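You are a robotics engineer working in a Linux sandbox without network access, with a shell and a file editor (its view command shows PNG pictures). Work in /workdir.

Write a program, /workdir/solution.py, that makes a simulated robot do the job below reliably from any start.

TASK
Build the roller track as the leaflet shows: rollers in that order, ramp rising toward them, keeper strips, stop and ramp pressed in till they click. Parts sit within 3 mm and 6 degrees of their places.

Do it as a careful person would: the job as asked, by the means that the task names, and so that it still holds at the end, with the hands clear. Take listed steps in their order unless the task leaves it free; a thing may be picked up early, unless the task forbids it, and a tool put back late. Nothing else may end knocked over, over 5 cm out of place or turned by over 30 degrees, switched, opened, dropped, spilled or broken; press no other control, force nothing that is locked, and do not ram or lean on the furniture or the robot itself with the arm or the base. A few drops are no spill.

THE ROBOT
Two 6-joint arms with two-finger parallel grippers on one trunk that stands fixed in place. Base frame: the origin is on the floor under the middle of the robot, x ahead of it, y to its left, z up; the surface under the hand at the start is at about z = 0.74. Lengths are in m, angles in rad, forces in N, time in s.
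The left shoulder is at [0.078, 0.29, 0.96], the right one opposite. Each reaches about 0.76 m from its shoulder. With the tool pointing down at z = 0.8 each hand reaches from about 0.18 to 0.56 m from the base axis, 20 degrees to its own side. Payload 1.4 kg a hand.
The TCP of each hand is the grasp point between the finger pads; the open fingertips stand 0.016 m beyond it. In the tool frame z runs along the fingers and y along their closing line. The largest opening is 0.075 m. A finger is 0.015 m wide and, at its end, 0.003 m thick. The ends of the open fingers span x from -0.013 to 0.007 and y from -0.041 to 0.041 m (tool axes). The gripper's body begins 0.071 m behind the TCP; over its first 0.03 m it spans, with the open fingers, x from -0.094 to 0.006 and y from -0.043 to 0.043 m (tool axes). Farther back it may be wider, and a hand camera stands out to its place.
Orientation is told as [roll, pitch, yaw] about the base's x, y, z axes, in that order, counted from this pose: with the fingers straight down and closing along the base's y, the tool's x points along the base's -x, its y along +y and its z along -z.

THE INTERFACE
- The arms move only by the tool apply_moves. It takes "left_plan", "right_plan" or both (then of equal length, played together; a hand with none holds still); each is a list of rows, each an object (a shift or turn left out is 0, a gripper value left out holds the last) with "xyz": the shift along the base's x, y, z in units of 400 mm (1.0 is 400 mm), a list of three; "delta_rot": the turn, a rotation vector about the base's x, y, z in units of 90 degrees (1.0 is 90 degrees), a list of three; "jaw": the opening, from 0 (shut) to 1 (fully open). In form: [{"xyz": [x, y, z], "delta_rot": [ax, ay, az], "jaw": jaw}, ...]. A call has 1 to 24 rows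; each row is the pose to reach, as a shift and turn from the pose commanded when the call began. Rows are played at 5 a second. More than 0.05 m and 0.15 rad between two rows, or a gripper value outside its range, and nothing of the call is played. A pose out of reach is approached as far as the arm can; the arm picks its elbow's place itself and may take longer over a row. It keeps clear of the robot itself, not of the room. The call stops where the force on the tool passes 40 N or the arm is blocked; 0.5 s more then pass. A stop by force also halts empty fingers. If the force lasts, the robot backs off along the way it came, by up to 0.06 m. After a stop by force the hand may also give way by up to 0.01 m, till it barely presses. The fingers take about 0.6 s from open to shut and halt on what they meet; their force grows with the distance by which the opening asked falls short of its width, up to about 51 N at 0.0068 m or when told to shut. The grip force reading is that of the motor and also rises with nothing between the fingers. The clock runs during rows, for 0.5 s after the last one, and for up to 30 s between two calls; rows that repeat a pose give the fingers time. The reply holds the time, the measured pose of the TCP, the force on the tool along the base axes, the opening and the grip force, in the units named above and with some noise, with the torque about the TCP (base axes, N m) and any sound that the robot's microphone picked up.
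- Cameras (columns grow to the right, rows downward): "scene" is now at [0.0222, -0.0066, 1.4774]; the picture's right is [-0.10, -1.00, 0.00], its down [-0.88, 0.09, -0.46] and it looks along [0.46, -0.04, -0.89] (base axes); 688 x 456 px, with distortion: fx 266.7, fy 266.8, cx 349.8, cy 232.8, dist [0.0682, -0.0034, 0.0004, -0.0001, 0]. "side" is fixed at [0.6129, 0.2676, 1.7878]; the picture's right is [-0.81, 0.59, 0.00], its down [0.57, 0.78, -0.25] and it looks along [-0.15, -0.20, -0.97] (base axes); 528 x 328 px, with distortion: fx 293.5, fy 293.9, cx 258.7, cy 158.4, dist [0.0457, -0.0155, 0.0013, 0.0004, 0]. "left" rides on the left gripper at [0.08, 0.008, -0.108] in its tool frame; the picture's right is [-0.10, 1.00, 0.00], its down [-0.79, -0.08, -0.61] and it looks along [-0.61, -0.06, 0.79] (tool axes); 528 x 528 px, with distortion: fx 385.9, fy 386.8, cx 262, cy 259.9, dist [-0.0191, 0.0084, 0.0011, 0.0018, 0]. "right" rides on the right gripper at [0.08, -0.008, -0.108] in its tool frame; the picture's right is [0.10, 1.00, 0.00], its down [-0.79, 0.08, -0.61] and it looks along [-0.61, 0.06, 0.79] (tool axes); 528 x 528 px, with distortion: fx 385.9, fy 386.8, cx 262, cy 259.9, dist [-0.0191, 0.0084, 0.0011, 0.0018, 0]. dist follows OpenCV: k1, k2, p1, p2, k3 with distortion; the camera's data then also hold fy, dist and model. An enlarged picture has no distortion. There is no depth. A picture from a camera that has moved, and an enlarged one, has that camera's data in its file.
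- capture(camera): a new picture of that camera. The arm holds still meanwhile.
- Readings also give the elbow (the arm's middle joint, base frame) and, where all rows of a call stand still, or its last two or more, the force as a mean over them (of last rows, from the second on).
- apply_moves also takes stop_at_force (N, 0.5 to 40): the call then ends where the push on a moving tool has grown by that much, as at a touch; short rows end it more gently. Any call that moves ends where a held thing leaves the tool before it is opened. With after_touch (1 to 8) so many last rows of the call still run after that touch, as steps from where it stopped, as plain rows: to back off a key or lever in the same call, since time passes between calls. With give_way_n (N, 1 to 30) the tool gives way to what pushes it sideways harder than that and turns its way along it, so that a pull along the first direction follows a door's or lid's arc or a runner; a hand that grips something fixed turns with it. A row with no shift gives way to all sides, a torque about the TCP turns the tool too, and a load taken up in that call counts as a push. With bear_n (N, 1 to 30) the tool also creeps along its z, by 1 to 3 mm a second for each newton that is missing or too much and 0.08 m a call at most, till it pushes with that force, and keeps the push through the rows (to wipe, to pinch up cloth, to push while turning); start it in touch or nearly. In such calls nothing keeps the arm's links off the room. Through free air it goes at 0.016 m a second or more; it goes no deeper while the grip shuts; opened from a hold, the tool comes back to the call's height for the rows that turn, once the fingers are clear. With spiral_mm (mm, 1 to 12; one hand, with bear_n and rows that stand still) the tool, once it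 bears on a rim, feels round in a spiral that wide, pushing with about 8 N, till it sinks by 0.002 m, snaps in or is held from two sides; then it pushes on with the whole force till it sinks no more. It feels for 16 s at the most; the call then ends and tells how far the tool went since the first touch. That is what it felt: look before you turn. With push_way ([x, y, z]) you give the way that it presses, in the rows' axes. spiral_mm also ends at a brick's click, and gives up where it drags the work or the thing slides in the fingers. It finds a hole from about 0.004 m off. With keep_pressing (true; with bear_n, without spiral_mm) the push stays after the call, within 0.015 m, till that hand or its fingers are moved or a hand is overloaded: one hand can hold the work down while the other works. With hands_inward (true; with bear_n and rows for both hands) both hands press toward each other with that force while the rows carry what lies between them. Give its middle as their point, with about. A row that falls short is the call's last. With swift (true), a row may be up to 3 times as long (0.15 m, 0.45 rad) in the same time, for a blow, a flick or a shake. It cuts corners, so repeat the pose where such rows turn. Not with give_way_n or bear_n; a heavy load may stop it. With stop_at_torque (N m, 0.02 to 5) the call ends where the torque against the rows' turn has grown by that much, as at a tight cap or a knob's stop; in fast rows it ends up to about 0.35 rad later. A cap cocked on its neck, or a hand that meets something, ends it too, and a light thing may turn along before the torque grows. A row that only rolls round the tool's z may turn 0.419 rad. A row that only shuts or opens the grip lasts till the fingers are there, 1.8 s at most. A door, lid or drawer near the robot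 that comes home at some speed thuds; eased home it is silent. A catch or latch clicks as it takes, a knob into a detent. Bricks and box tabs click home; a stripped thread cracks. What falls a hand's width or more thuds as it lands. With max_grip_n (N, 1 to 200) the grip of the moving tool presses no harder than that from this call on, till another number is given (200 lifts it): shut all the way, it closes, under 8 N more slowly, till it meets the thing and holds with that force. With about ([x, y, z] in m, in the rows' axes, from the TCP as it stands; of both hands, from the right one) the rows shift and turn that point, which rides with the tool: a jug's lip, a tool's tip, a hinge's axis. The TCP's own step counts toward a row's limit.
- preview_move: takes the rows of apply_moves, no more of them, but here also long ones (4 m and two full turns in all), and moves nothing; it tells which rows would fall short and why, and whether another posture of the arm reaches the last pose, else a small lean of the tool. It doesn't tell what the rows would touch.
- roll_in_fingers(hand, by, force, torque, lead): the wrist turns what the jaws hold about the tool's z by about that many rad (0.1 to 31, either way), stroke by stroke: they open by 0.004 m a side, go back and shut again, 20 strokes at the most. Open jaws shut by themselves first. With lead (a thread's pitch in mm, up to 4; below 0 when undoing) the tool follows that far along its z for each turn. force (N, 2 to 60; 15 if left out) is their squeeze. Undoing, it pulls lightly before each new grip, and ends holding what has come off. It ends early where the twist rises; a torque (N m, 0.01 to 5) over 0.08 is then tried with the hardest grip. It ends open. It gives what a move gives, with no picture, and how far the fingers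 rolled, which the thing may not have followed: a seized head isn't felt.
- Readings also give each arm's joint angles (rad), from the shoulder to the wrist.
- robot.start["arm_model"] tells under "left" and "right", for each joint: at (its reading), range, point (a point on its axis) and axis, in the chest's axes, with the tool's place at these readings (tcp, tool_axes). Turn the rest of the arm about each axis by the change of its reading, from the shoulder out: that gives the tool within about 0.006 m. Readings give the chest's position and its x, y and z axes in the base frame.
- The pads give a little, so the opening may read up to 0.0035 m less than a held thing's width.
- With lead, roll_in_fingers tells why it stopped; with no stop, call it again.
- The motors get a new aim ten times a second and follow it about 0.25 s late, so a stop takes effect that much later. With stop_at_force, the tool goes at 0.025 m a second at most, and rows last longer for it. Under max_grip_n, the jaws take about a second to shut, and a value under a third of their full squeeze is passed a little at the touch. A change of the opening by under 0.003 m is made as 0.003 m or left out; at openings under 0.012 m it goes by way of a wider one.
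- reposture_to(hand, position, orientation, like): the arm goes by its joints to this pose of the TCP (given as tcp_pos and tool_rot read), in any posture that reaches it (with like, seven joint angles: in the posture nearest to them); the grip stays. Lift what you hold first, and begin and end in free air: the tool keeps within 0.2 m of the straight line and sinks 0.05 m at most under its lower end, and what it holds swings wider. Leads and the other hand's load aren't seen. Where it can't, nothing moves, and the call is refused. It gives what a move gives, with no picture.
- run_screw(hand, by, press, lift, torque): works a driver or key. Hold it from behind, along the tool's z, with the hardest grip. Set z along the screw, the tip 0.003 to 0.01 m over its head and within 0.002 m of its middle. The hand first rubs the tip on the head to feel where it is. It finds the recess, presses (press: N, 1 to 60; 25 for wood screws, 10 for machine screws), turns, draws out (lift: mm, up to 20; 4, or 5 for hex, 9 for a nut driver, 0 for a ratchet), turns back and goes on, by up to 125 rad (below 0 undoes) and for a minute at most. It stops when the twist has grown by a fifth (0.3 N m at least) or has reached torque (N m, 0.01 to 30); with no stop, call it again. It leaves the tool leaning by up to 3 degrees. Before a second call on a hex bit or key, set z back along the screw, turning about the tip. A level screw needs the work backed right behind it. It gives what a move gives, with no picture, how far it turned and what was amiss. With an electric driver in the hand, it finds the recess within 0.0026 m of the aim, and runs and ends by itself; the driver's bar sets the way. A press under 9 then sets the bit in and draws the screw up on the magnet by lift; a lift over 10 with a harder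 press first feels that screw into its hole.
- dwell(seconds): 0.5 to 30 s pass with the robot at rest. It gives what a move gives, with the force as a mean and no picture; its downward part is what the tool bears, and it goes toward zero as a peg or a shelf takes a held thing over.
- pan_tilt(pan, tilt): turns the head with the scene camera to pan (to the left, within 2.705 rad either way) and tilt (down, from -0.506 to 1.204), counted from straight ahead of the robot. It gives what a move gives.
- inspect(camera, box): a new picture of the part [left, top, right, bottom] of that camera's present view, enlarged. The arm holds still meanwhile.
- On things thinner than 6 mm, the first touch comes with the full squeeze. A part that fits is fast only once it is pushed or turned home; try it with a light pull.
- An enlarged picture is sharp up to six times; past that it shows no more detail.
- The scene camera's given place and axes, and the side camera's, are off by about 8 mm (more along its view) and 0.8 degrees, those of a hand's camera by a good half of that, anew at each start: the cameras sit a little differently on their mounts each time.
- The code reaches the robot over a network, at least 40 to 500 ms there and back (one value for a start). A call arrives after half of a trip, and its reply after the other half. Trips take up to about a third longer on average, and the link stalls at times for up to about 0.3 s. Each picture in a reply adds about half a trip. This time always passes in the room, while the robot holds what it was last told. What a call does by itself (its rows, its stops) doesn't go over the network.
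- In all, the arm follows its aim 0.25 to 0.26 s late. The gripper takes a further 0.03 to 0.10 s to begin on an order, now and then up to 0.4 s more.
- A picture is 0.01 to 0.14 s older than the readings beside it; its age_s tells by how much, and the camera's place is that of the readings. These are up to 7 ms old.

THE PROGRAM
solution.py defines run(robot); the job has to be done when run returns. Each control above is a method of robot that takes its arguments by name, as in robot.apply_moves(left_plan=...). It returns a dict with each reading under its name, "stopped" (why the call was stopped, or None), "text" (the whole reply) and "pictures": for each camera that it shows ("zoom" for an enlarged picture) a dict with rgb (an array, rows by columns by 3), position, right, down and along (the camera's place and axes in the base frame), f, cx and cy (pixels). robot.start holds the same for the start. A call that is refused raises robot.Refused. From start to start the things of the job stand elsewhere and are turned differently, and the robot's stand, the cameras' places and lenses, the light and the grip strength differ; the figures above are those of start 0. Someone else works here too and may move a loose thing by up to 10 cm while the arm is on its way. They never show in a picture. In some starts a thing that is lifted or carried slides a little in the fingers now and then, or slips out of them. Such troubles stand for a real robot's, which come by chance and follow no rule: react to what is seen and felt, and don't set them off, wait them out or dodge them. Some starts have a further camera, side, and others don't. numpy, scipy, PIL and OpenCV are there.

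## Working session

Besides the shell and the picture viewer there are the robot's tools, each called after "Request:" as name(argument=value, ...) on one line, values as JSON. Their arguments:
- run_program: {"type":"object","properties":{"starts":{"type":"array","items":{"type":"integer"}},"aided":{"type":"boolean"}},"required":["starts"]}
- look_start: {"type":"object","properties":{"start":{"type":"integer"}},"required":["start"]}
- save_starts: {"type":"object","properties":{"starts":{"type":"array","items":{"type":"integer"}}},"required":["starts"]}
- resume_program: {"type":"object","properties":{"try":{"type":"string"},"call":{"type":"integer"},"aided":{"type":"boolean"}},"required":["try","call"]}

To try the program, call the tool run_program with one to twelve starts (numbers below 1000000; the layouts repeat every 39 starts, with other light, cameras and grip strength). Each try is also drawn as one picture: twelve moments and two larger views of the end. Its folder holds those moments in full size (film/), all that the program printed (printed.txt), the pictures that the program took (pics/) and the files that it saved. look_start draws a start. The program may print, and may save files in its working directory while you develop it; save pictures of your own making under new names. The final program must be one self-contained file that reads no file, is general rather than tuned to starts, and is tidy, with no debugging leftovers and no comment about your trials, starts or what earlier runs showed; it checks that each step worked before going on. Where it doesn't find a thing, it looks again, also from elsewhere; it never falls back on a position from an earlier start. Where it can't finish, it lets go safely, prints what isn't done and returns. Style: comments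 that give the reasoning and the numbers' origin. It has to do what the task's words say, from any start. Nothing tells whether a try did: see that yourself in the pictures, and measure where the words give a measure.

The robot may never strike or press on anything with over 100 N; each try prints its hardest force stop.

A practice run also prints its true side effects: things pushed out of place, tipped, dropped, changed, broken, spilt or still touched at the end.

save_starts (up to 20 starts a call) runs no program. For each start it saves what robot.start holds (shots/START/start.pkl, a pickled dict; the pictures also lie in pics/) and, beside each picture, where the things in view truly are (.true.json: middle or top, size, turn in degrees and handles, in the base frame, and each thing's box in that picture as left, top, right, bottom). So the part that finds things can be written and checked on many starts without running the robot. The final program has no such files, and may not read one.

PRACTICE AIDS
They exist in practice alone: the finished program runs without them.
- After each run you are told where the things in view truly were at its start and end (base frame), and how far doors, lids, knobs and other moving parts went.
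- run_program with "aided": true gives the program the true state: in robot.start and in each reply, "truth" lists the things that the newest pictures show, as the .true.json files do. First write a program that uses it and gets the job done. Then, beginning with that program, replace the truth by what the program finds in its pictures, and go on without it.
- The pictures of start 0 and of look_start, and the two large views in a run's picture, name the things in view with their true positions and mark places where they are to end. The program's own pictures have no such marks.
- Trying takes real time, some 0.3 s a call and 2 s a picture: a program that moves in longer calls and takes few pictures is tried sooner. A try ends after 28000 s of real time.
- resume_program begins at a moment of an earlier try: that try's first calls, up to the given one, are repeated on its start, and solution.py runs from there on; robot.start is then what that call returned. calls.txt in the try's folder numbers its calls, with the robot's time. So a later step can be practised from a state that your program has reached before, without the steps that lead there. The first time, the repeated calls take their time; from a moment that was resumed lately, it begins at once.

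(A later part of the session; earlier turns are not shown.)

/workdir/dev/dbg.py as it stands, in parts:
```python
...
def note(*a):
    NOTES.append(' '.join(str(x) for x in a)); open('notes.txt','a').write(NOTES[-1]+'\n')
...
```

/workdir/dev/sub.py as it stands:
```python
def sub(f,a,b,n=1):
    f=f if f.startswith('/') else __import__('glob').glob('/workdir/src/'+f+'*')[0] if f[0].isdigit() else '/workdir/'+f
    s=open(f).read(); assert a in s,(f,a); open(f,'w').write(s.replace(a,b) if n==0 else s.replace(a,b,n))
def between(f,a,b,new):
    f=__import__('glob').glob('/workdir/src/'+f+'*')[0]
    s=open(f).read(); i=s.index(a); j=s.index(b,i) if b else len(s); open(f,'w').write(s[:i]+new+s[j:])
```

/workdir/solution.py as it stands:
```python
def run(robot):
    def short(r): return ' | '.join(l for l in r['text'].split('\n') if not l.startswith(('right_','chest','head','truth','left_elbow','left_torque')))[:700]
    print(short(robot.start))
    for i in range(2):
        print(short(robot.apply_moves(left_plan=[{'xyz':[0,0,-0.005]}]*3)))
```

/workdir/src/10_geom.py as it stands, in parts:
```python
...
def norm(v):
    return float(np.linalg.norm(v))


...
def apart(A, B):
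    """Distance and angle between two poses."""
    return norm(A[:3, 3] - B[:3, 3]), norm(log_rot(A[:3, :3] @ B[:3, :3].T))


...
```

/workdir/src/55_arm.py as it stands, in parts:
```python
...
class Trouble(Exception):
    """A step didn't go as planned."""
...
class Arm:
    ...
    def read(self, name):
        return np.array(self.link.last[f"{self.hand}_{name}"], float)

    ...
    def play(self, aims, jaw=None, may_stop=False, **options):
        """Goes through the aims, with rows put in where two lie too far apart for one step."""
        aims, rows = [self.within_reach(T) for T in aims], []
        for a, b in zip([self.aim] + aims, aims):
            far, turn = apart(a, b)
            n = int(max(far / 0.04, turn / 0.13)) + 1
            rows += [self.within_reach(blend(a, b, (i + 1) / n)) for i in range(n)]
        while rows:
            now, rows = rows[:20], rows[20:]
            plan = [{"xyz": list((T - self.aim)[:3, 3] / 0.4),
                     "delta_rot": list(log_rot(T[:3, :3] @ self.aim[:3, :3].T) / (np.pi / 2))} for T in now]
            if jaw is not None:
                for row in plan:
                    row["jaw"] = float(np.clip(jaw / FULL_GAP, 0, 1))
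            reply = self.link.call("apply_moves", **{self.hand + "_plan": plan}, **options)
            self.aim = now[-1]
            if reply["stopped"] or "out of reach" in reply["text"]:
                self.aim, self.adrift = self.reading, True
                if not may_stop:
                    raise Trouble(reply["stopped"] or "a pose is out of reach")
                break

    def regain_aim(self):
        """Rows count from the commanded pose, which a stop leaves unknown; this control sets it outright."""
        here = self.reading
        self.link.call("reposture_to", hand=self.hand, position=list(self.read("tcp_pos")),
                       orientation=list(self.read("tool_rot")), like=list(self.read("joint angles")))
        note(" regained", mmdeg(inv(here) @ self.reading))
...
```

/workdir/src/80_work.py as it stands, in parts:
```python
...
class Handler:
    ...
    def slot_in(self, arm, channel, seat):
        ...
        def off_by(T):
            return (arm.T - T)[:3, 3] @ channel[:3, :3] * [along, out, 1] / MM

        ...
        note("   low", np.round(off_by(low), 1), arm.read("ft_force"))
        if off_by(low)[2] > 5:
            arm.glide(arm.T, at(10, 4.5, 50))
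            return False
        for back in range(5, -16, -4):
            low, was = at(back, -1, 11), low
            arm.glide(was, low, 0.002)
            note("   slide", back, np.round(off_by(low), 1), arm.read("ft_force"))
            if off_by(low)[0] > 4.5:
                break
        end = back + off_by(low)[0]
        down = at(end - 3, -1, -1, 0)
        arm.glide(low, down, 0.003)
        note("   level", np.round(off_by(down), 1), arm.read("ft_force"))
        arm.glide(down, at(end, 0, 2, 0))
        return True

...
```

Request:
resume_program(try="035_start6", call=473, aided=true)

```text
start 6: the program ran to its end; ended at 944 s after 2 calls; force stops 0; side effects: rt keeper1 is still touched; picture: runs/037_start6/film.png
truly, at the start (base frame, m): track channel middle [0.445, 0.05, 0.756], turned -90.0 degrees; plain roller middle [0.356, 0.385, 0.763], turned 0.0 degrees; brake roller middle [0.422, -0.285, 0.763], turned 0.0 degrees; plain roller middle [0.487, 0.385, 0.763], turned 0.0 degrees; plain roller middle [0.554, 0.385, 0.763], turned 0.0 degrees; brake roller middle [0.553, -0.285, 0.763], turned 0.0 degrees; plain roller middle [0.487, -0.285, 0.763], turned 0.0 degrees; plain roller middle [0.355, -0.285, 0.763], turned 0.0 degrees; entry roller middle [0.421, 0.385, 0.763], turned 0.0 degrees; keeper strip middle [0.541, 0.186, 0.763], turned -90.0 degrees; keeper strip middle [0.589, 0.185, 0.763], turned -90.0 degrees; keeper strip middle [0.614, 0.02, 0.745], turned 152.0 degrees; keeper strip middle [0.628, -0.242, 0.747], turned 95.0 degrees; carton stop middle [0.334, 0.043, 0.751], turned -49.0 degrees; entry ramp middle [0.673, 0.207, 0.755], turned 151.0 degrees
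truly, at the end (base frame, m): track channel middle [0.445, 0.05, 0.756], turned -90.0 degrees; plain roller middle [0.445, 0.128, 0.765], turned -90.0 degrees; brake roller middle [0.444, 0.024, 0.765], turned 90.0 degrees; plain roller middle [0.445, 0.076, 0.765], turned -89.0 degrees; plain roller middle [0.445, 0.232, 0.765], turned -90.0 degrees; brake roller middle [0.445, 0.18, 0.765], turned 90.0 degrees; plain roller middle [0.444, -0.028, 0.765], turned 90.0 degrees; plain roller middle [0.444, -0.08, 0.765], turned 90.0 degrees; entry roller middle [0.444, -0.132, 0.765], turned -90.0 degrees; keeper strip middle [0.417, 0.162, 0.767], turned 90.0 degrees; keeper strip middle [0.589, 0.185, 0.763], turned -90.0 degrees; keeper strip middle [0.614, 0.02, 0.745], turned 152.0 degrees; keeper strip middle [0.628, -0.242, 0.747], turned 95.0 degrees; carton stop middle [0.334, 0.043, 0.751], turned -49.0 degrees; entry ramp middle [0.673, 0.207, 0.755], turned 151.0 degrees; leaflet middle [0.825, 0.262, 0.873], turned -87.0 degrees
time_s: 940.8 | left_tcp_pos: [0.4126, 0.0948, 0.799] | left_tool_rot: [-0.038, 0.01, 0.499] | left_ft_force: [0.1, 0.1, 6.0] | left_finger_gap: 0.0 | left_finger_force: 39.0 | left_joint angles: [0.428, 0.756, 0.0, 1.522, 0.84, 1.539, 0.929] | left joints allow a turn about the tool's z of: [3.142, -1.047]
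time_s: 942.1 | left_tcp_pos: [0.4125, 0.0946, 0.7988] | left_tool_rot: [-0.038, 0.01, 0.499] | left_ft_force: [0.2, 0.0, 5.7] | left_mean force: [0.17, -0.36, 6.88] | left_finger_gap: 0.0 | left_finger_force: 39.0 | left_joint angles: [0.428, 0.756, 0.0, 1.522, 0.838, 1.539, 0.929] | left joints allow a turn about the tool's z of: [3.142, -1.047]
time_s: 943.7 | left_tcp_pos: [0.4127, 0.0949, 0.7987] | left_tool_rot: [-0.038, 0.01, 0.501] | left_ft_force: [-0.5, -0.1, 7.2] | left_mean force: [0.48, -0.75, 7.85] | left_finger_gap: 0.0 | left_finger_force: 39.7 | left_joint angles: [0.428, 0.756, 0.0, 1.522, 0.838, 1.539, 0.929] | left joints allow a turn about the tool's z of: [3.142, -1.047]
```

```bash
cd /workdir && python3 - <<'EOF'
exec(open('dev/sub.py').read())
sub('55','''                    raise Trouble(reply["stopped"] or "a pose is out of reach")
                break
''','''                    raise Trouble(reply["stopped"] or "a pose is out of reach")
                break
            # An overloaded arm eases off without a word. It is then farther from its aim than its load explains.
            if apart(self.aim, self.reading)[0] > 0.025 + norm(self.read("ft_force")) / 250:
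                note("   eased off")
                self.aim, self.adrift = self.reading, True
                break
''')
sub('80','''            if off_by(low)[0] > 4.5:
                break
''','''            # The block shows as a lag, which friction alone can bring to 7 mm for a moment.
            if off_by(low)[0] > (4.5 if back < 0 else 9):
                break
''')
EOF
grep -n "TROUBLE" runs/035_start{4,5,6,7,9,13,14,15,17}/notes.txt | grep -v "out of reach$" | sed 's/runs.035_start//; s/.notes.txt//' | cut -c1-110 | tr '\n' ';'; echo; grep -n -B9 -A1 "blocked" runs/035_start7/notes.txt | grep -v -E "settle|#[0-9]+ " | cut -c1-170 | head -30
```

```text
4:508:TROUBLE the ramp is not where it was;5:307:TROUBLE stopped in row 5 (right hand): the held thing left the tool; the commanded pose is now the measu;5:477:TROUBLE the keeper strip is not in its seat;6:129:TROUBLE stopped in row 6 (right hand): the held thing left the tool; the commanded pose is now the measu;6:362:TROUBLE the keeper strip doesn't click;6:532:TROUBLE the keeper strip doesn't click;6:779:TROUBLE the ramp doesn't go in;7:85:TROUBLE no way to take the red roller;7:98:TROUBLE the red roller slipped;7:372:TROUBLE the fingers missed the keeper strip;7:613:TROUBLE the ramp is not in its seat;7:663:TROUBLE the ramp doesn't click;9:84:TROUBLE the fingers missed the red roller;9:145:TROUBLE no way on for the white roller;9:270:TROUBLE stopped in row 2 (right hand): the held thing left the tool; the commanded pose is now the measu;9:334:TROUBLE the fingers met something beside the keeper strip;13:332:TROUBLE stopped in row 15 (left hand): the held thing left the tool; the commanded pose is now the meas;13:504:TROUBLE the ramp is not where it was;14:374:TROUBLE the fingers missed the keeper strip;14:572:TROUBLE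 the ramp doesn't go in;15:140:TROUBLE stopped in row 6 (right hand): the held thing left the tool; the commanded pose is now the meas;15:481:TROUBLE the keeper strip doesn't go in;15:522:TROUBLE the keeper strip doesn't go in;17:351:TROUBLE the fingers met something beside the keeper strip;
508-SEATED keeper strip t 1576 [([0.527, -0.027, 0.763], -91.0, 0)] [([0.501, 0.077, 0.756], -91.0, 0)]
509-press keeper strip right 0.3 [ 0.14  0.01 -0.99]
511- channel 0.68 [-1.7 -1.5 -0.2  0.7  0.3  0.3]
513-   touch [0.9 1.1 0.1] [1.2 1.  4. ]
514-   press 11 [-2.1  0.2 -3.9] [-0.4 -0.8 14.1]
515-   press 18 [-4.9  0.1 -7.9] [ 1.2 -0.5 20.6]
516:   >> 727 apply_moves heard: snap | stopped in row 3 (right hand): the arm was blocked (hand on something outside); the commanded pose is now the measured one
517-   press 25 [ 0.5  0.1 -1.5] [-2.4 -0.8  3.6]
--
640-press ramp right 0.0 [ 0.  0. -1.]
642- channel 0.57 [-0.5  0.  -0.6  0.5  0.2 -0.5]
644-   touch [1.3 2.1 0.9] [1.5 0.8 3.2]
645-   press 11 [ 1.1  2.1 -1.3] [ 2.6  0.3 13.7]
646-   press 18 [ 0.8  1.6 -3.5] [ 3.   0.7 21.4]
647-   press 24 [ 0.   1.1 -5.1] [-1.5 -1.2 26.5]
648-   press 28 [-1.8  0.8 -9.8] [ 3.1  1.4 30.5]
649:   >> 917 apply_moves stopped in row 3 (right hand): the arm was blocked (hand on something outside); the commanded pose is now the measured one
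650-   press 30 [-0.4  0.6  1.3] [-1.3 -0.1  0.8]
651-pressed False 0.9 [([0.498, -0.145, 0.764], -91.0, 0)]
652-press ramp right 0.0 [ 0.  0. -1.]
654- channel 0.58 [-0.   0.  -0.7  0.4  0.2 -0.2]
656-   touch [0.2 1.2 0.2] [2.7 1.3 6.5]
657-   press 11 [-0.2  0.6 -1.8] [ 2.2  0.  14.5]
658-   press 18 [-0.6  1.1 -3.9] [ 0.8 -1.  21.4]
659-   press 25 [-2.6  0.5 -7. ] [-2.  -0.8 28.1]
660:   >> 928 apply_moves stopped in row 3 (right hand): the arm was blocked (hand on something outside); the commanded pose is now the measured one
661-   press 30 [-3.  -1.8 -0.1] [0.9 0.4 1.8]
--
796-press keeper strip left 0.0 [ 0.  0. -1.]
798- channel 0.66 [-0.4  0.5 -1.   0.3  0.  -0. ]
```

```bash
cd /workdir; ls; ls src dev runs; wc -l src/*; cat dev/build.sh
```

```text
dev
pics
runs
shots
solution.py
src
start0
dev:
at.py
base0.py
build.sh
cal.pkl
ch.pkl
ctx.sh
dbg.py
e1.py
e2.py
e3.py
e4.py
e5.py
ef.py
errmodel.py
f_bench.py
f_finger.py
f_parts.py
f_rack.py
fitdim.py
kin0.py
layouts.py
lib.py
mont.py
multi.py
offline.py
old
picks.py
res.sh
show.py
strips.py
sub.py
sum.sh
summ.py
t.py
t_body.py
t_body2.py
t_body3.py
t_cream.py
t_drop.py
t_fallen.py
t_fallen2.py
t_fp.py
t_held.py
t_job.py
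t_lay.py
t_meet.py
t_meet2.py
t_meet3.py
t_pick.py
t_plan.py
t_sleek.py
t_stop.py
t_survey.py
t_views.py
x_1.py
x_10.py
x_2.py
x_3.py
x_4.py
x_5.py
x_6.py
x_7.py
x_8.py
x_9.py
x_cal.py
x_drop0.py
x_res.py
x_run.py

runs:
003_start0
004_start0
005_start0
005_start13
005_start8
006_start0
007_start0
008_start0
009_start1
009_start11
009_start21
009_start28
009_start29
009_start3
009_start32
009_start36
009_start37
009_start7
010_start0
010_start13
011_start0
012_start0
013_start0
014_start0
015_start0
016_start0
017_start0
018_start0
019_start0
020_start0
021_start0
022_start0
023_start0
024_start0
025_start0
026_start0
027_start0
028_start0
028_start1
028_start3
029_start0
030_start12
030_start16
030_start18
030_start2
030_start22
030_start24
030_start36
030_start7
030_start8
030_start9
031_start2
032_start2
033_start2
034_start22
035_start10
035_start11
035_start13
035_start14
035_start15
035_start17
035_start36
035_start4
035_start5
035_start6
035_start7
035_start9
036_start0
036_start1
036_start3
036_start8
037_start6

src:
10_geom.py
15_arm.py
20_shape.py
25_parts.py
30_vision.py
40_things.py
45_survey.py
50_terrain.py
55_arm.py
60_calibration.py
62_grasps.py
65_plan.py
70_bench.py
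75_sight.py
80_work.py
90_job.py
   112 src/10_geom.py
    89 src/15_arm.py
   101 src/20_shape.py
   135 src/25_parts.py
   260 src/30_vision.py
   173 src/40_things.py
   315 src/45_survey.py
    93 src/50_terrain.py
   274 src/55_arm.py
    97 src/60_calibration.py
   120 src/62_grasps.py
   311 src/65_plan.py
   217 src/70_bench.py
   153 src/75_sight.py
   348 src/80_work.py
   152 src/90_job.py
  2950 total
#!/bin/bash
# build.sh [experiment.py]: src/* (+ experiment, which may redefine run) -> solution.py
cd /workdir; cat src/*.py > solution.py
for f in "$@"; do printf '\n\n' >> solution.py; cat $f >> solution.py; done
python3 -c "import ast;ast.parse(open('solution.py').read())"
```

```bash
cd /workdir; cat src/80_work.py src/90_job.py
```

```text
# ---------------------------------------------------------------- taking, passing and putting parts

def clear_of(terrain, T, points):
    """The tool's pose straight above T in which these points of it are clear of everything."""
    return moved(T, UP * max(0.0, terrain.shortfall(apply(T, points))))


class Handler:
    def __init__(self, bench):
        self.bench, self.arms = bench, bench.arms
        self.trying = None  # the arm at work, and the pose that it is to take

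    def close_on(self, arm, part, grasps, i):
        arm.fingers(0.0)
        note(" gap %.1f of %.1f force %.0f" % (arm.gap * 1e3, grasps.width[i] * 1e3, arm.read("finger_force")))
        # The pads give by up to 3.5 mm.
        if not grasps.width[i] - 0.005 < arm.gap < grasps.span[i] + 0.003:
            raise Trouble(f"the fingers missed the {part.kind.name}")
        # The pads turn and centre the part; in their plane it stays where they found it.
        off = (inv(arm.T) @ part.T @ grasps.at[i])[:3, 3] * [1, 0, 1]
        arm.held, arm.width = part, grasps.width[i]
        arm.grip = arm.meant = shift(*off) @ inv(grasps.held[i])

    def check_hold(self, arm):
        sight = Sight(self.bench, arm)
        if arm.gap < arm.width - 0.005 or not sight.held():
            raise Trouble(f"the {arm.held.kind.name} slipped")
        return sight

    def look_over(self, plan, trust):
        """Brings a hand over the part and finds its exact pose; gives that arm and the best grasp.
        With trust, a part that is found in its seat needs neither."""
        bench, part = self.bench, plan.part
        for _ in range(3):
            (cost, arm, i), g = plan.first_step(), plan.grasps
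            if arm is None:
                raise Trouble(f"no way to take the {part.kind.name}")
            T = part.T @ g.at[i]
            self.trying = arm, T
            note("pick", part.kind.name, arm.hand, "cost %.1f" % cost, np.round(part.middle, 3), describe(g, i))
            bench.park(bench.other(arm))
            hover = moved(clear_of(bench.terrain(), T, hand_points(FULL_GAP)), 0.012 * UP)
            # Wide open fingers hide least of the part, but near the robot's body there is no room for them.
            gap = FULL_GAP if arm.leeway(hover) > 0.1 else min(g.span[i] + SPARE, FULL_GAP)
            arm.travel(moved(hover, RUN_UP * UP), bench.terrain(), jaw=gap)
            arm.settle(hover, tries=1)
            sight = Sight(bench, arm)
            if trust and norm(apply(bench.channel.T @ plan.seat, part.kind.middle) - part.middle) < 0.02:
                if sight.channel(plan.seat) is not None and sight.sits(part, plan.seat):
                    return None, None
            if not sight.loose(part):
                raise Trouble(f"the {part.kind.name} is not where it was")
            far, turn = apart(T, part.T @ g.at[i])
            if far < 0.007 and turn < 8 * DEG:
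                return arm, i
        raise Trouble(f"the pictures of the {part.kind.name} disagree")

    def pick(self, arm, part, g, i):
        # Where there is room the fingers open wider, since one that comes down on a part's edge tips it.
        T, spans = part.T @ g.at[i], g.span[i] + np.arange(0, 0.013, 0.004)
        costs = np.maximum.accumulate(hand_costs(arm, self.bench.terrain(part), np.array([T] * len(spans)), spans))
        gap = min(spans[np.argmin(costs - 100 * spans)] + SPARE, FULL_GAP)
        start = clear_of(self.bench.terrain(), T, hand_points(gap))
        arm.fingers(gap)
        arm.settle(start)
        # A lying strip's edges are 4 and 5 mm high; only a touch gets the fingertips surely that low.
        arm.glide(start, moved(T, -0.008 * UP) if part.kind is KEEPER and abs(part.T[2, 2]) < 0.5 else T)
        note(" down", np.round((arm.T - T)[:3, 3] * 1e3, 1), arm.read("ft_force"), "open %.0f" % (gap * 1e3))
        if (arm.T - T)[2, 3] > 0.0055:
            raise Trouble(f"the fingers met something beside the {part.kind.name}")
        self.close_on(arm, part, g, i)
        arm.nudge(0.05 * UP, 6)
        self.check_hold(arm)

    def drag(self, part):
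        """Pulls a part that no hand can take, with the shut fingertips pressed on it."""
        bench = self.bench
        arm, T, pull, end = Dragging(bench, part).best()
        self.trying = arm, T
        note("drag", part.kind.name, arm.hand, np.round(T[:3, 3], 3), np.round(T[:3, 2], 2), np.round(pull, 3))
        bench.park(bench.other(arm))
        above = moved(clear_of(bench.terrain(), T, hand_points(0)), 0.005 * UP)
        arm.travel(moved(above, RUN_UP * UP), bench.terrain(), jaw=0.0)
        arm.settle(above, tries=2)
        was = part.T
        if not Sight(bench, arm).loose(part):
            raise Trouble(f"the {part.kind.name} is not where it was")
        T = moved(T, apply(part.T @ inv(was), T[:3, 3]) - T[:3, 3])
        # An aim 14 mm too low presses with about 4 N; the hand then trails its aim by 7 mm.
        pressed = moved(T, -0.014 * UP)
        done = moved(pressed, pull + 0.007 * unit(pull))
        arm.glide(above, pressed)
        arm.glide(pressed, done, 0.004)
        arm.glide(done, moved(T, pull + 0.04 * UP))
        part.T, part.trail = end, part.trail + [was]
        bench.review()

    def hand_over(self, giver, T, grasps, i):
        bench, part, taker = self.bench, giver.held, self.bench.other(giver)
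        note("to", taker.hand, describe(grasps, i))
        bench.park(taker)
        self.trying = giver, T @ inv(giver.grip)
        giver.travel(T @ inv(giver.grip), bench.terrain())
        giver.settle(T @ inv(giver.grip), tries=1)
        self.check_hold(giver)
        at, gap = part.T @ grasps.at[i], min(grasps.width[i] + 3 * SPARE, FULL_GAP)
        back = -at[:3, 2]
        self.trying = taker, at
        taker.retreat = back, gap
        taker.travel(moved(at, STAND_OFF * back), bench.terrain_with(giver), jaw=gap)
        taker.settle(moved(at, 0.04 * back), back=back, tries=1)
        self.check_hold(giver)
        if not Sight(bench, taker).offered(part):
            raise Trouble(f"the {part.kind.name} doesn't show to the other hand")
        at = part.T @ grasps.at[i]
        start = moved(at, 0.022 * back)
        taker.settle(start, back=back)
        taker.glide(start, at)
        note(" in", np.round((taker.T - at)[:3, 3] * 1e3, 1))
        self.close_on(taker, part, grasps, i)
        taker.retreat, giver.retreat = None, (-giver.T[:3, 2], min(giver.width + 2 * SPARE, FULL_GAP))
        self.withdraw(giver)
        self.check_hold(taker)
        return taker

    def withdraw(self, arm):
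        """Takes a hand away from the other one. If the robot finds them too near, it cuts the calls short
        until a row leads far enough out."""
        (back, gap), arm.held, arm.retreat = arm.retreat, None, None
        arm.fingers(gap, may_stop=True)
        arm.nudge(0.038 * back, 1 if arm.adrift else 3, may_stop=True)
        arm.nudge(0.062 * back, 2, may_stop=True)
        self.bench.park(arm)

    def line_up(self, arm, goal, seat):
        """Holds the part just above its goal and gives that goal as a picture shows it, with the part."""
        for _ in range(3):
            T = goal @ inv(arm.grip)
            self.trying = arm, T
            points = np.vstack([hand_points(arm.gap), apply(arm.grip, arm.held.kind.skin)])
            above = clear_of(self.bench.terrain(), T, points)
            if apart(arm.T, above)[0] > 0.05:
                arm.travel(moved(above, RUN_UP * UP), self.bench.terrain())
            arm.settle(above, tries=2)
            sight = self.check_hold(arm)
            if seat is not None:
                goal = sight.channel(seat)
                if goal is None:
                    raise Trouble("the channel is not where it was")
            far, turn = apart(T, goal @ inv(arm.grip))
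            if far < 0.003 and turn < 2 * DEG:
                break
        return goal, (above - T)[2, 3]

    def let_go(self, arm, spare=SPARE):
        part = arm.held
        part.T = arm.T @ arm.grip
        arm.fingers(arm.width + spare)
        arm.held = None
        arm.nudge(0.04 * UP, 6)

    def sink(self, arm, T, rim, deep, lift, rubs=()):
        """Lowers the part toward T in short stages, and tells whether it got deep enough. The fits leave 0.4 mm
        a side, and the hand lands that far off by chance; so a part that comes down on a rim is rubbed round on it."""
        level, rubs = rim - 0.006, list(rubs)
        arm.approach(moved(T, level * UP), run=lift + 0.012 - level)
        if norm((arm.T - T)[:2, 3]) > 0.0025:  # the approach went astray
            rubs, level = [], -1.0
        while True:
            high = (arm.T - T)[2, 3]
            note("   sink %.0f" % (level * 1e3), np.round((arm.T - T)[:3, 3] * 1e3, 1), arm.read("ft_force"))
            if high < 0.0025 or -0.01 < level <= 0 and high < deep:
                return True
            # Friction alone leaves the hand up to 4 mm short of its aim.
            if high - level < 0.007 and level > -0.005:
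                level, was = max(level - 0.007, -0.005), level
                arm.glide(moved(T, was * UP), moved(T, level * UP), 0.004)
            elif rubs:
                level, radius = max(high - 0.007, -0.005), rubs.pop(0)
                turns = np.linspace(0, 1, 19)
                arm.trace([moved(T, rot_z(3 * np.pi * t) @ [radius * min(1, 6 * t, 6 - 6 * t), 0, level]) for t in turns])
                note("   rub %.1f" % (radius * 1e3))
            else:
                arm.learn(moved(T, high * UP))
                arm.glide(moved(T, (high - 0.007) * UP), moved(T, lift * UP))
                return False

    def slot_in(self, arm, channel, seat):
        """A strip fits between its groove's end blocks more closely than a picture can place it. So it goes in
        slanting, inner end first: down along the wall's outside, then on against the middle block, then level."""
        along, out = np.sign(seat[:2, 3])

        def at(back, beside, high, slant=5):
            """The tool's pose with the strip that far off its seat (mm, degrees)."""
            off = pose(rot_y(-along * slant * DEG), np.array([along * back, out * beside, high]) * MM)
            return channel @ shift(*seat[:3, 3]) @ off @ pose(seat[:3, :3]) @ inv(arm.grip)

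        def off_by(T):
            return (arm.T - T)[:3, 3] @ channel[:3, :3] * [along, out, 1] / MM

        # The lower end passes the wall's top 4 mm outside of it, and lies against it before it meets the lip.
        top, leaning, low = at(10, 4.5, 42), at(10, -2.5, 20), at(10, -2.5, 11)
        arm.approach(leaning, unit((top - leaning)[:3, 3]), 0.035)
        note("   wall", np.round(off_by(leaning), 1), arm.read("ft_force"))
        if off_by(leaning)[2] < 5:
            arm.glide(leaning, low, 0.003)
        note("   low", np.round(off_by(low), 1), arm.read("ft_force"))
        if off_by(low)[2] > 5:
            arm.glide(arm.T, at(10, 4.5, 50))
            return False
        for back in range(5, -16, -4):
            low, was = at(back, -1, 11), low
            arm.glide(was, low, 0.002)
            note("   slide", back, np.round(off_by(low), 1), arm.read("ft_force"))
            # The block shows as a lag, which friction alone can bring to 7 mm for a moment.
            if off_by(low)[0] > (4.5 if back < 0 else 9):
                break
        end = back + off_by(low)[0]
        down = at(end - 3, -1, -1, 0)
        arm.glide(low, down, 0.003)
        note("   level", np.round(off_by(down), 1), arm.read("ft_force"))
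        arm.glide(down, at(end, 0, 2, 0))
        return True

    def insert(self, arm, seat):
        part, fit = arm.held, FITS[arm.held.shape]
        aim = moved(seat, fit.drop * UP)
        for attempt in range(6):
            goal, lift = self.line_up(arm, self.bench.channel.T @ aim, aim)
            if part.kind is KEEPER:
                done = self.slot_in(arm, goal @ inv(aim), seat)
            else:
                done = self.sink(arm, goal @ inv(arm.grip), fit.rim - fit.drop, fit.deep - fit.drop, lift, (0.0015, 0.003, 0.004))
            if done:
                break
        else:
            raise Trouble(f"the {part.kind.name} doesn't go in")
        note("inserted", attempt)
        self.let_go(arm, SPARE * 0.6)
        part.T = self.bench.channel.T @ (shift(*seat[:3, 3]) if part.kind.round else seat)
        arm.fingers(max(arm.gap, 0.04))
        sight = Sight(self.bench, arm)
        sight.channel(seat)
        if not sight.sits(part, seat):
            sight.loose(part)
            raise Trouble(f"the {part.kind.name} is not in its seat")

    def set_down(self, arm, goal):
        goal, lift = self.line_up(arm, goal, None)
        self.sink(arm, goal @ inv(arm.grip), 0.006, 0.0, lift)
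        self.let_go(arm)

    def put_away(self, arm):
        """Sets what the hand holds on the mat, however it is held."""
        terrain = self.bench.terrain()
        points = np.vstack([hand_points(arm.gap)[::4], apply(arm.grip, arm.held.kind.skin[::5])])
        # The hand tilts as far as it must to lay a roller or a strip nearly flat.
        length = arm.grip[:3, :3] @ (Y * arm.held.kind.round + X * (arm.held.kind is KEEPER))
        out = min((0, 20, -20, 40, -40), key=lambda out: max(abs(tool_turn(0, out)[2] @ length), 0.2))
        tools = np.array([pose(R, (x, y, TABLE - (points @ R[2]).min())) for yaw in range(0, 360, 45)
                          for R in [tool_turn(yaw, out)] for x in np.arange(0.24, 0.58, 0.03) for y in np.arange(-0.6, 0.6, 0.03)])
        P = carried(tools, points)
        blocked = (terrain.room(P) < len(MARGINS)) | ~self.bench.mat[cell(P)] & (P[..., 2] < TABLE + 0.04)
        costs = reach_costs(arm, tools, arm.gap + SPARE) + blocked.sum(1) + 10 * np.abs(tools[:, 0, 3] - 0.35)
        T = tools[costs.argmin()]
        note("put away", arm.held.kind.name, np.round(T[:3, 3], 3), "%.1f" % costs.min())
        arm.travel(moved(T, 0.04 * UP), terrain)
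        arm.approach(moved(T, 0.015 * UP))
        arm.glide(moved(T, 0.015 * UP), T, 0.004, may_stop=True)
        self.let_go(arm)

    def press(self, part, along, limit):
        """Presses on a part, `along` off its middle, with the shut fingertips till it snaps or the force
        reads the limit. Tells whether it snapped, and how far above its seat the first touch came."""
        bench, terrain, top = self.bench, self.bench.terrain(part), np.array([along, 0, FITS[part.shape].top])
        spot = apply(part.T, top)
        tools = [fingertips_on(arm, spot, (0, 8, 16, 24, -12, -24)) for arm in self.arms]
        costs = np.array([goal_costs(arm, terrain, T, np.zeros(len(T))) for arm, T in zip(self.arms, tools)])
        k, i = np.unravel_index(costs.argmin(), costs.shape)
        arm, T = self.trying = self.arms[k], tools[k][i]
        note("press", part.kind.name, arm.hand, "%.1f" % costs.min(), np.round(T[:3, 2], 2))
        bench.park(bench.other(arm))
        arm.travel(moved(T, (0.016 + RUN_UP) * UP), bench.terrain(), jaw=0.0)
        arm.settle(moved(T, 0.016 * UP), tries=1)
        seat = Sight(bench, arm).channel(part.seat)
        if seat is None:
            raise Trouble("the channel is not where it was")
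        T = moved(T, apply(seat, top) - spot)
        above = moved(T, 0.016 * UP)
        arm.settle(above)
        snaps = bench.link.snaps
        arm.glide(above, moved(T, -0.007 * UP), 0.004)
        q, touch = arm.q, arm.T
        high = (touch - T)[2, 3]
        note("   touch", np.round((touch - T)[:3, 3] * 1e3, 1), arm.read("ft_force"))
        # The strips lie near the channel's edge, so the push leans 6 degrees toward its middle, lest it tip.
        way = bench.channel.T[:3, :3] @ unit([0, -0.1 * np.sign(part.seat[1, 3]), -1])
        push, force = 4.0, 0.0
        while -0.005 < high < 0.008 and bench.link.snaps == snaps and force < limit and push < 50 and not arm.adrift:
            push, was = push + np.clip((limit + 1 - force) / 2, 1.5, 7), push
            arm.bear(q, np.outer(np.linspace(was, push, 3)[1:], way))
            force = norm(arm.read("ft_force"))
            note("   press %.0f" % push, np.round((arm.T - T)[:3, 3] * 1e3, 1), arm.read("ft_force"))
        # The arm eases off slowly: the channel is light, and a hand that springs back drags it along.
        if not arm.adrift:
            arm.bear(q, np.outer(np.linspace(push, 0, 6)[1:], way))
        arm.glide(touch, moved(above, 0.02 * UP))
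        return bench.link.snaps > snaps, high

    def move(self, plan, trust):
        """Takes a part a stage toward its seat, and tells whether it is there."""
        bench, part = self.bench, plan.part
        arm = next((arm for arm in self.arms if arm.held is part), None)
        if arm is None:
            arm, i = self.look_over(plan, trust)
            if arm is None:
                return True
            self.pick(arm, part, plan.grasps, i)
        for _ in range(4):
            what, T, i = plan.next_stop(arm)
            if what is None:
                break
            if what == "air":
                arm = self.hand_over(arm, T, plan.grasps, i)
                continue
            if what == "goal" or part.kind.round:
                self.insert(arm, moved(inv(bench.channel.T) @ T, -FITS[part.shape].drop * UP))
            else:
                self.set_down(arm, T)
            return what == "goal"
        self.put_away(arm)
        raise Trouble(f"no way on for the {part.kind.name}")

    def get_clear(self):
        """After a trouble: the hands go up and away, and keep only what they still surely hold."""
        if self.trying:
            self.trying[0].shunned.append(self.trying[1])
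        for arm in sorted(self.arms, key=lambda arm: arm.retreat is None):
            if arm.held and arm.gap < arm.width - 0.005:
                arm.held = None
            if arm.retreat is not None:
                self.withdraw(arm)
            elif arm.T[2, 3] < TABLE + 0.1:
                if not arm.held:
                    arm.fingers(arm.gap + SPARE, may_stop=True)
                arm.nudge(0.05 * UP, 6, may_stop=True)


# ---------------------------------------------------------------- the job

MOST_STAGES, MOST_TROUBLES = 80, 30  # a smooth job takes about 20 stages
SETBACKS = (Trouble, ValueError, IndexError, cv2.error)  # an odd picture may also upset a computation


class Job:
    def __init__(self, robot):
        self.bench = Bench(robot)
        self.handler = Handler(self.bench)
        self.doubted = []  # seats in which a part would not go home
        self.jolted = []  # parts that were home when one was heard to pop out
        self.failures = {}  # by part

    def undone(self, places=PLACES):
        sitting = [self.bench.sitting(seat) for _, seat in places]
        return [place for place, part in zip(places, sitting) if not (part and (part.fast or part.kind.round))]

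    def prepare(self):
        """The fixtures are the yardstick for the arms, so none may move while they are measured."""
        for _ in range(3):
            self.bench.survey()
            if self.bench.calibrate() and not self.bench.review():
                return
        raise Trouble("the hands' cameras don't make out the bench")

    def choices(self, places):
        """Shares the parts out among the places; gives the pairs of part and seat in the order to try them."""
        bench, ranked = self.bench, []
        for kind in dict.fromkeys(kind for kind, _ in places):
            # A seated roller may have to move on, to free the only notch that another one can be brought to.
            parts = [p for p in bench.parts if p.kind is kind and (p.seat is None or kind.round)]
            seats = [seat for k, seat in places if k is kind and (kind.round or not bench.sitting(seat))]
            if not parts or not seats:
                continue
            costs = rough_costs(bench, kind, parts, seats)
            costs += 5 * (costs > 0) * np.array([[p.seat is not None] for p in parts])
            for i, j in zip(*linear_sum_assignment(costs)):
                part, seat, cost = parts[i], seats[j], costs[i, j]
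                others = [p for p in bench.parts if p is not part and p in bench.things]
                if bench.sitting(seat) is part:
                    continue
                # Rollers that need a free notch on their way go first. Of the strips, the standing ones
                # are in the way of the others, and so is one that lies on another.
                rank = -cost if kind.round else cost - 30 * part.T[2, 2] - 1000 * (part.middle[2] - TABLE)
                rank += 20 * self.failures.get(part, 0) - 500 * (cost == 0) - 1000 * (part not in bench.things)
                place = apply(bench.channel.T @ seat, kind.middle)
                ranked.append((rank + 200 * any(norm(p.middle - place) < 0.02 for p in others), part, seat))
        if not ranked:
            raise Trouble("a part is missing")
        return [choice[1:] for choice in sorted(ranked, key=lambda choice: choice[0])]

    def press_home(self, part):
        """One that doesn't snap is pressed harder and at other spots. If it lies low and still stays
        silent, it was home before."""
        spots = (0, 0.052, -0.052) if part.kind is KEEPER else (0, 0)
        heights = []
        for along, limit in zip(spots, (33, 37, 37)):
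            part.fast, high = self.handler.press(part, along, limit)
            heights.append(high)
            note("pressed", part.fast, "%.1f" % (high * 1e3), truth(part.kind.name.split()[-1], part.middle))
            if part.fast:
                return
        part.fast = np.abs(heights).max() < 0.004 and (part in self.jolted or any(seat is part.seat for seat in self.doubted))
        if not part.fast:
            self.doubted.append(part.seat)
            part.seat = None
            raise Trouble(f"the {part.kind.name} doesn't click")

    def stage(self, places):
        """One stage of work on these places."""
        bench = self.bench
        for arm in bench.arms:
            if arm.held and (self.failures.get(arm.held, 0) % 3 == 2 or all(arm.held.kind is not kind for kind, _ in places)):
                self.handler.put_away(arm)
                bench.review()
        for _, seat in self.undone(places):
            if bench.sitting(seat) and not any(arm.held for arm in bench.arms):
                return self.press_home(bench.sitting(seat))
        choices = self.choices(places)
        choices = [(part, seat) for part, seat in choices if part not in bench.things or bench.astray(part)] or choices
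        plans = (way(bench, part, seat) for way in (Plan, Detour) for part, seat in choices
                 if way is Plan or self.failures.get(part, 0) % 4 < 3)
        plan = next((plan for plan in plans if plan.part not in bench.things or plan.first_step()[1]), None)
        part, seat = (plan.part, plan.seat) if plan else choices[0]
        part.seat, snaps = None, bench.link.snaps
        try:
            if plan is None:
                return self.handler.drag(part)
            there = self.handler.move(plan, all(seat is not other for other in self.doubted))
        except Trouble:
            self.failures[part] = self.failures.get(part, 0) + 1
            raise
        if there:
            part.seat, part.fast = seat, bench.link.snaps > snaps and not part.kind.round
            bench.move_channel(bench.channel.T)
            note("SEATED", part.kind.name, "t %.0f" % bench.link.last["time_s"], truth(part.kind.name.split()[-1], part.middle), truth("channel"))

    def work(self):
        troubles, upset = 0, False
        for _ in range(MOST_STAGES):
            try:
                if upset:
                    self.handler.get_clear()
                    self.bench.review()
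                    upset = False
                if self.bench.link.popped:
                    self.jolted += [part for part in self.bench.seated if part.fast]
                    for part in self.jolted:
                        part.fast = False
                    self.bench.link.popped = False
                    self.bench.review()
                places = next((step for step in STEPS if self.undone(step)), None)
                if places is None:
                    return
                self.handler.trying = None
                self.stage(places)
                if not self.undone(places):  # a look at the whole before the next step
                    self.bench.review()
                    checkpoint(self.bench, "step%d" % [s is places for s in STEPS].index(True))
            except SETBACKS as trouble:
                note("TROUBLE", trouble if isinstance(trouble, Trouble) else traceback.format_exc())
                troubles, upset = troubles + 1, True
                if troubles > MOST_TROUBLES:
                    raise

    def leave(self):
        """Hands empty and clear of the work."""
        with suppress(Trouble):
            if any(arm.held or arm.T[2, 3] < TABLE + 0.1 for arm in self.bench.arms):
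                self.handler.get_clear()
        for arm in self.bench.arms:
            with suppress(Trouble):
                if arm.held:
                    self.handler.put_away(arm)
                self.bench.park(arm)


def run(robot):
    job = Job(robot)
    try:
        job.prepare()
        checkpoint(job.bench, "cal")
        job.work()
    except SETBACKS as trouble:
        print("Gave up:", trouble)
    finally:
        job.leave()
    undone = job.undone()
    print("Not done: " + ", ".join(kind.name for kind, _ in undone) if undone else "The roller track is built.")
```

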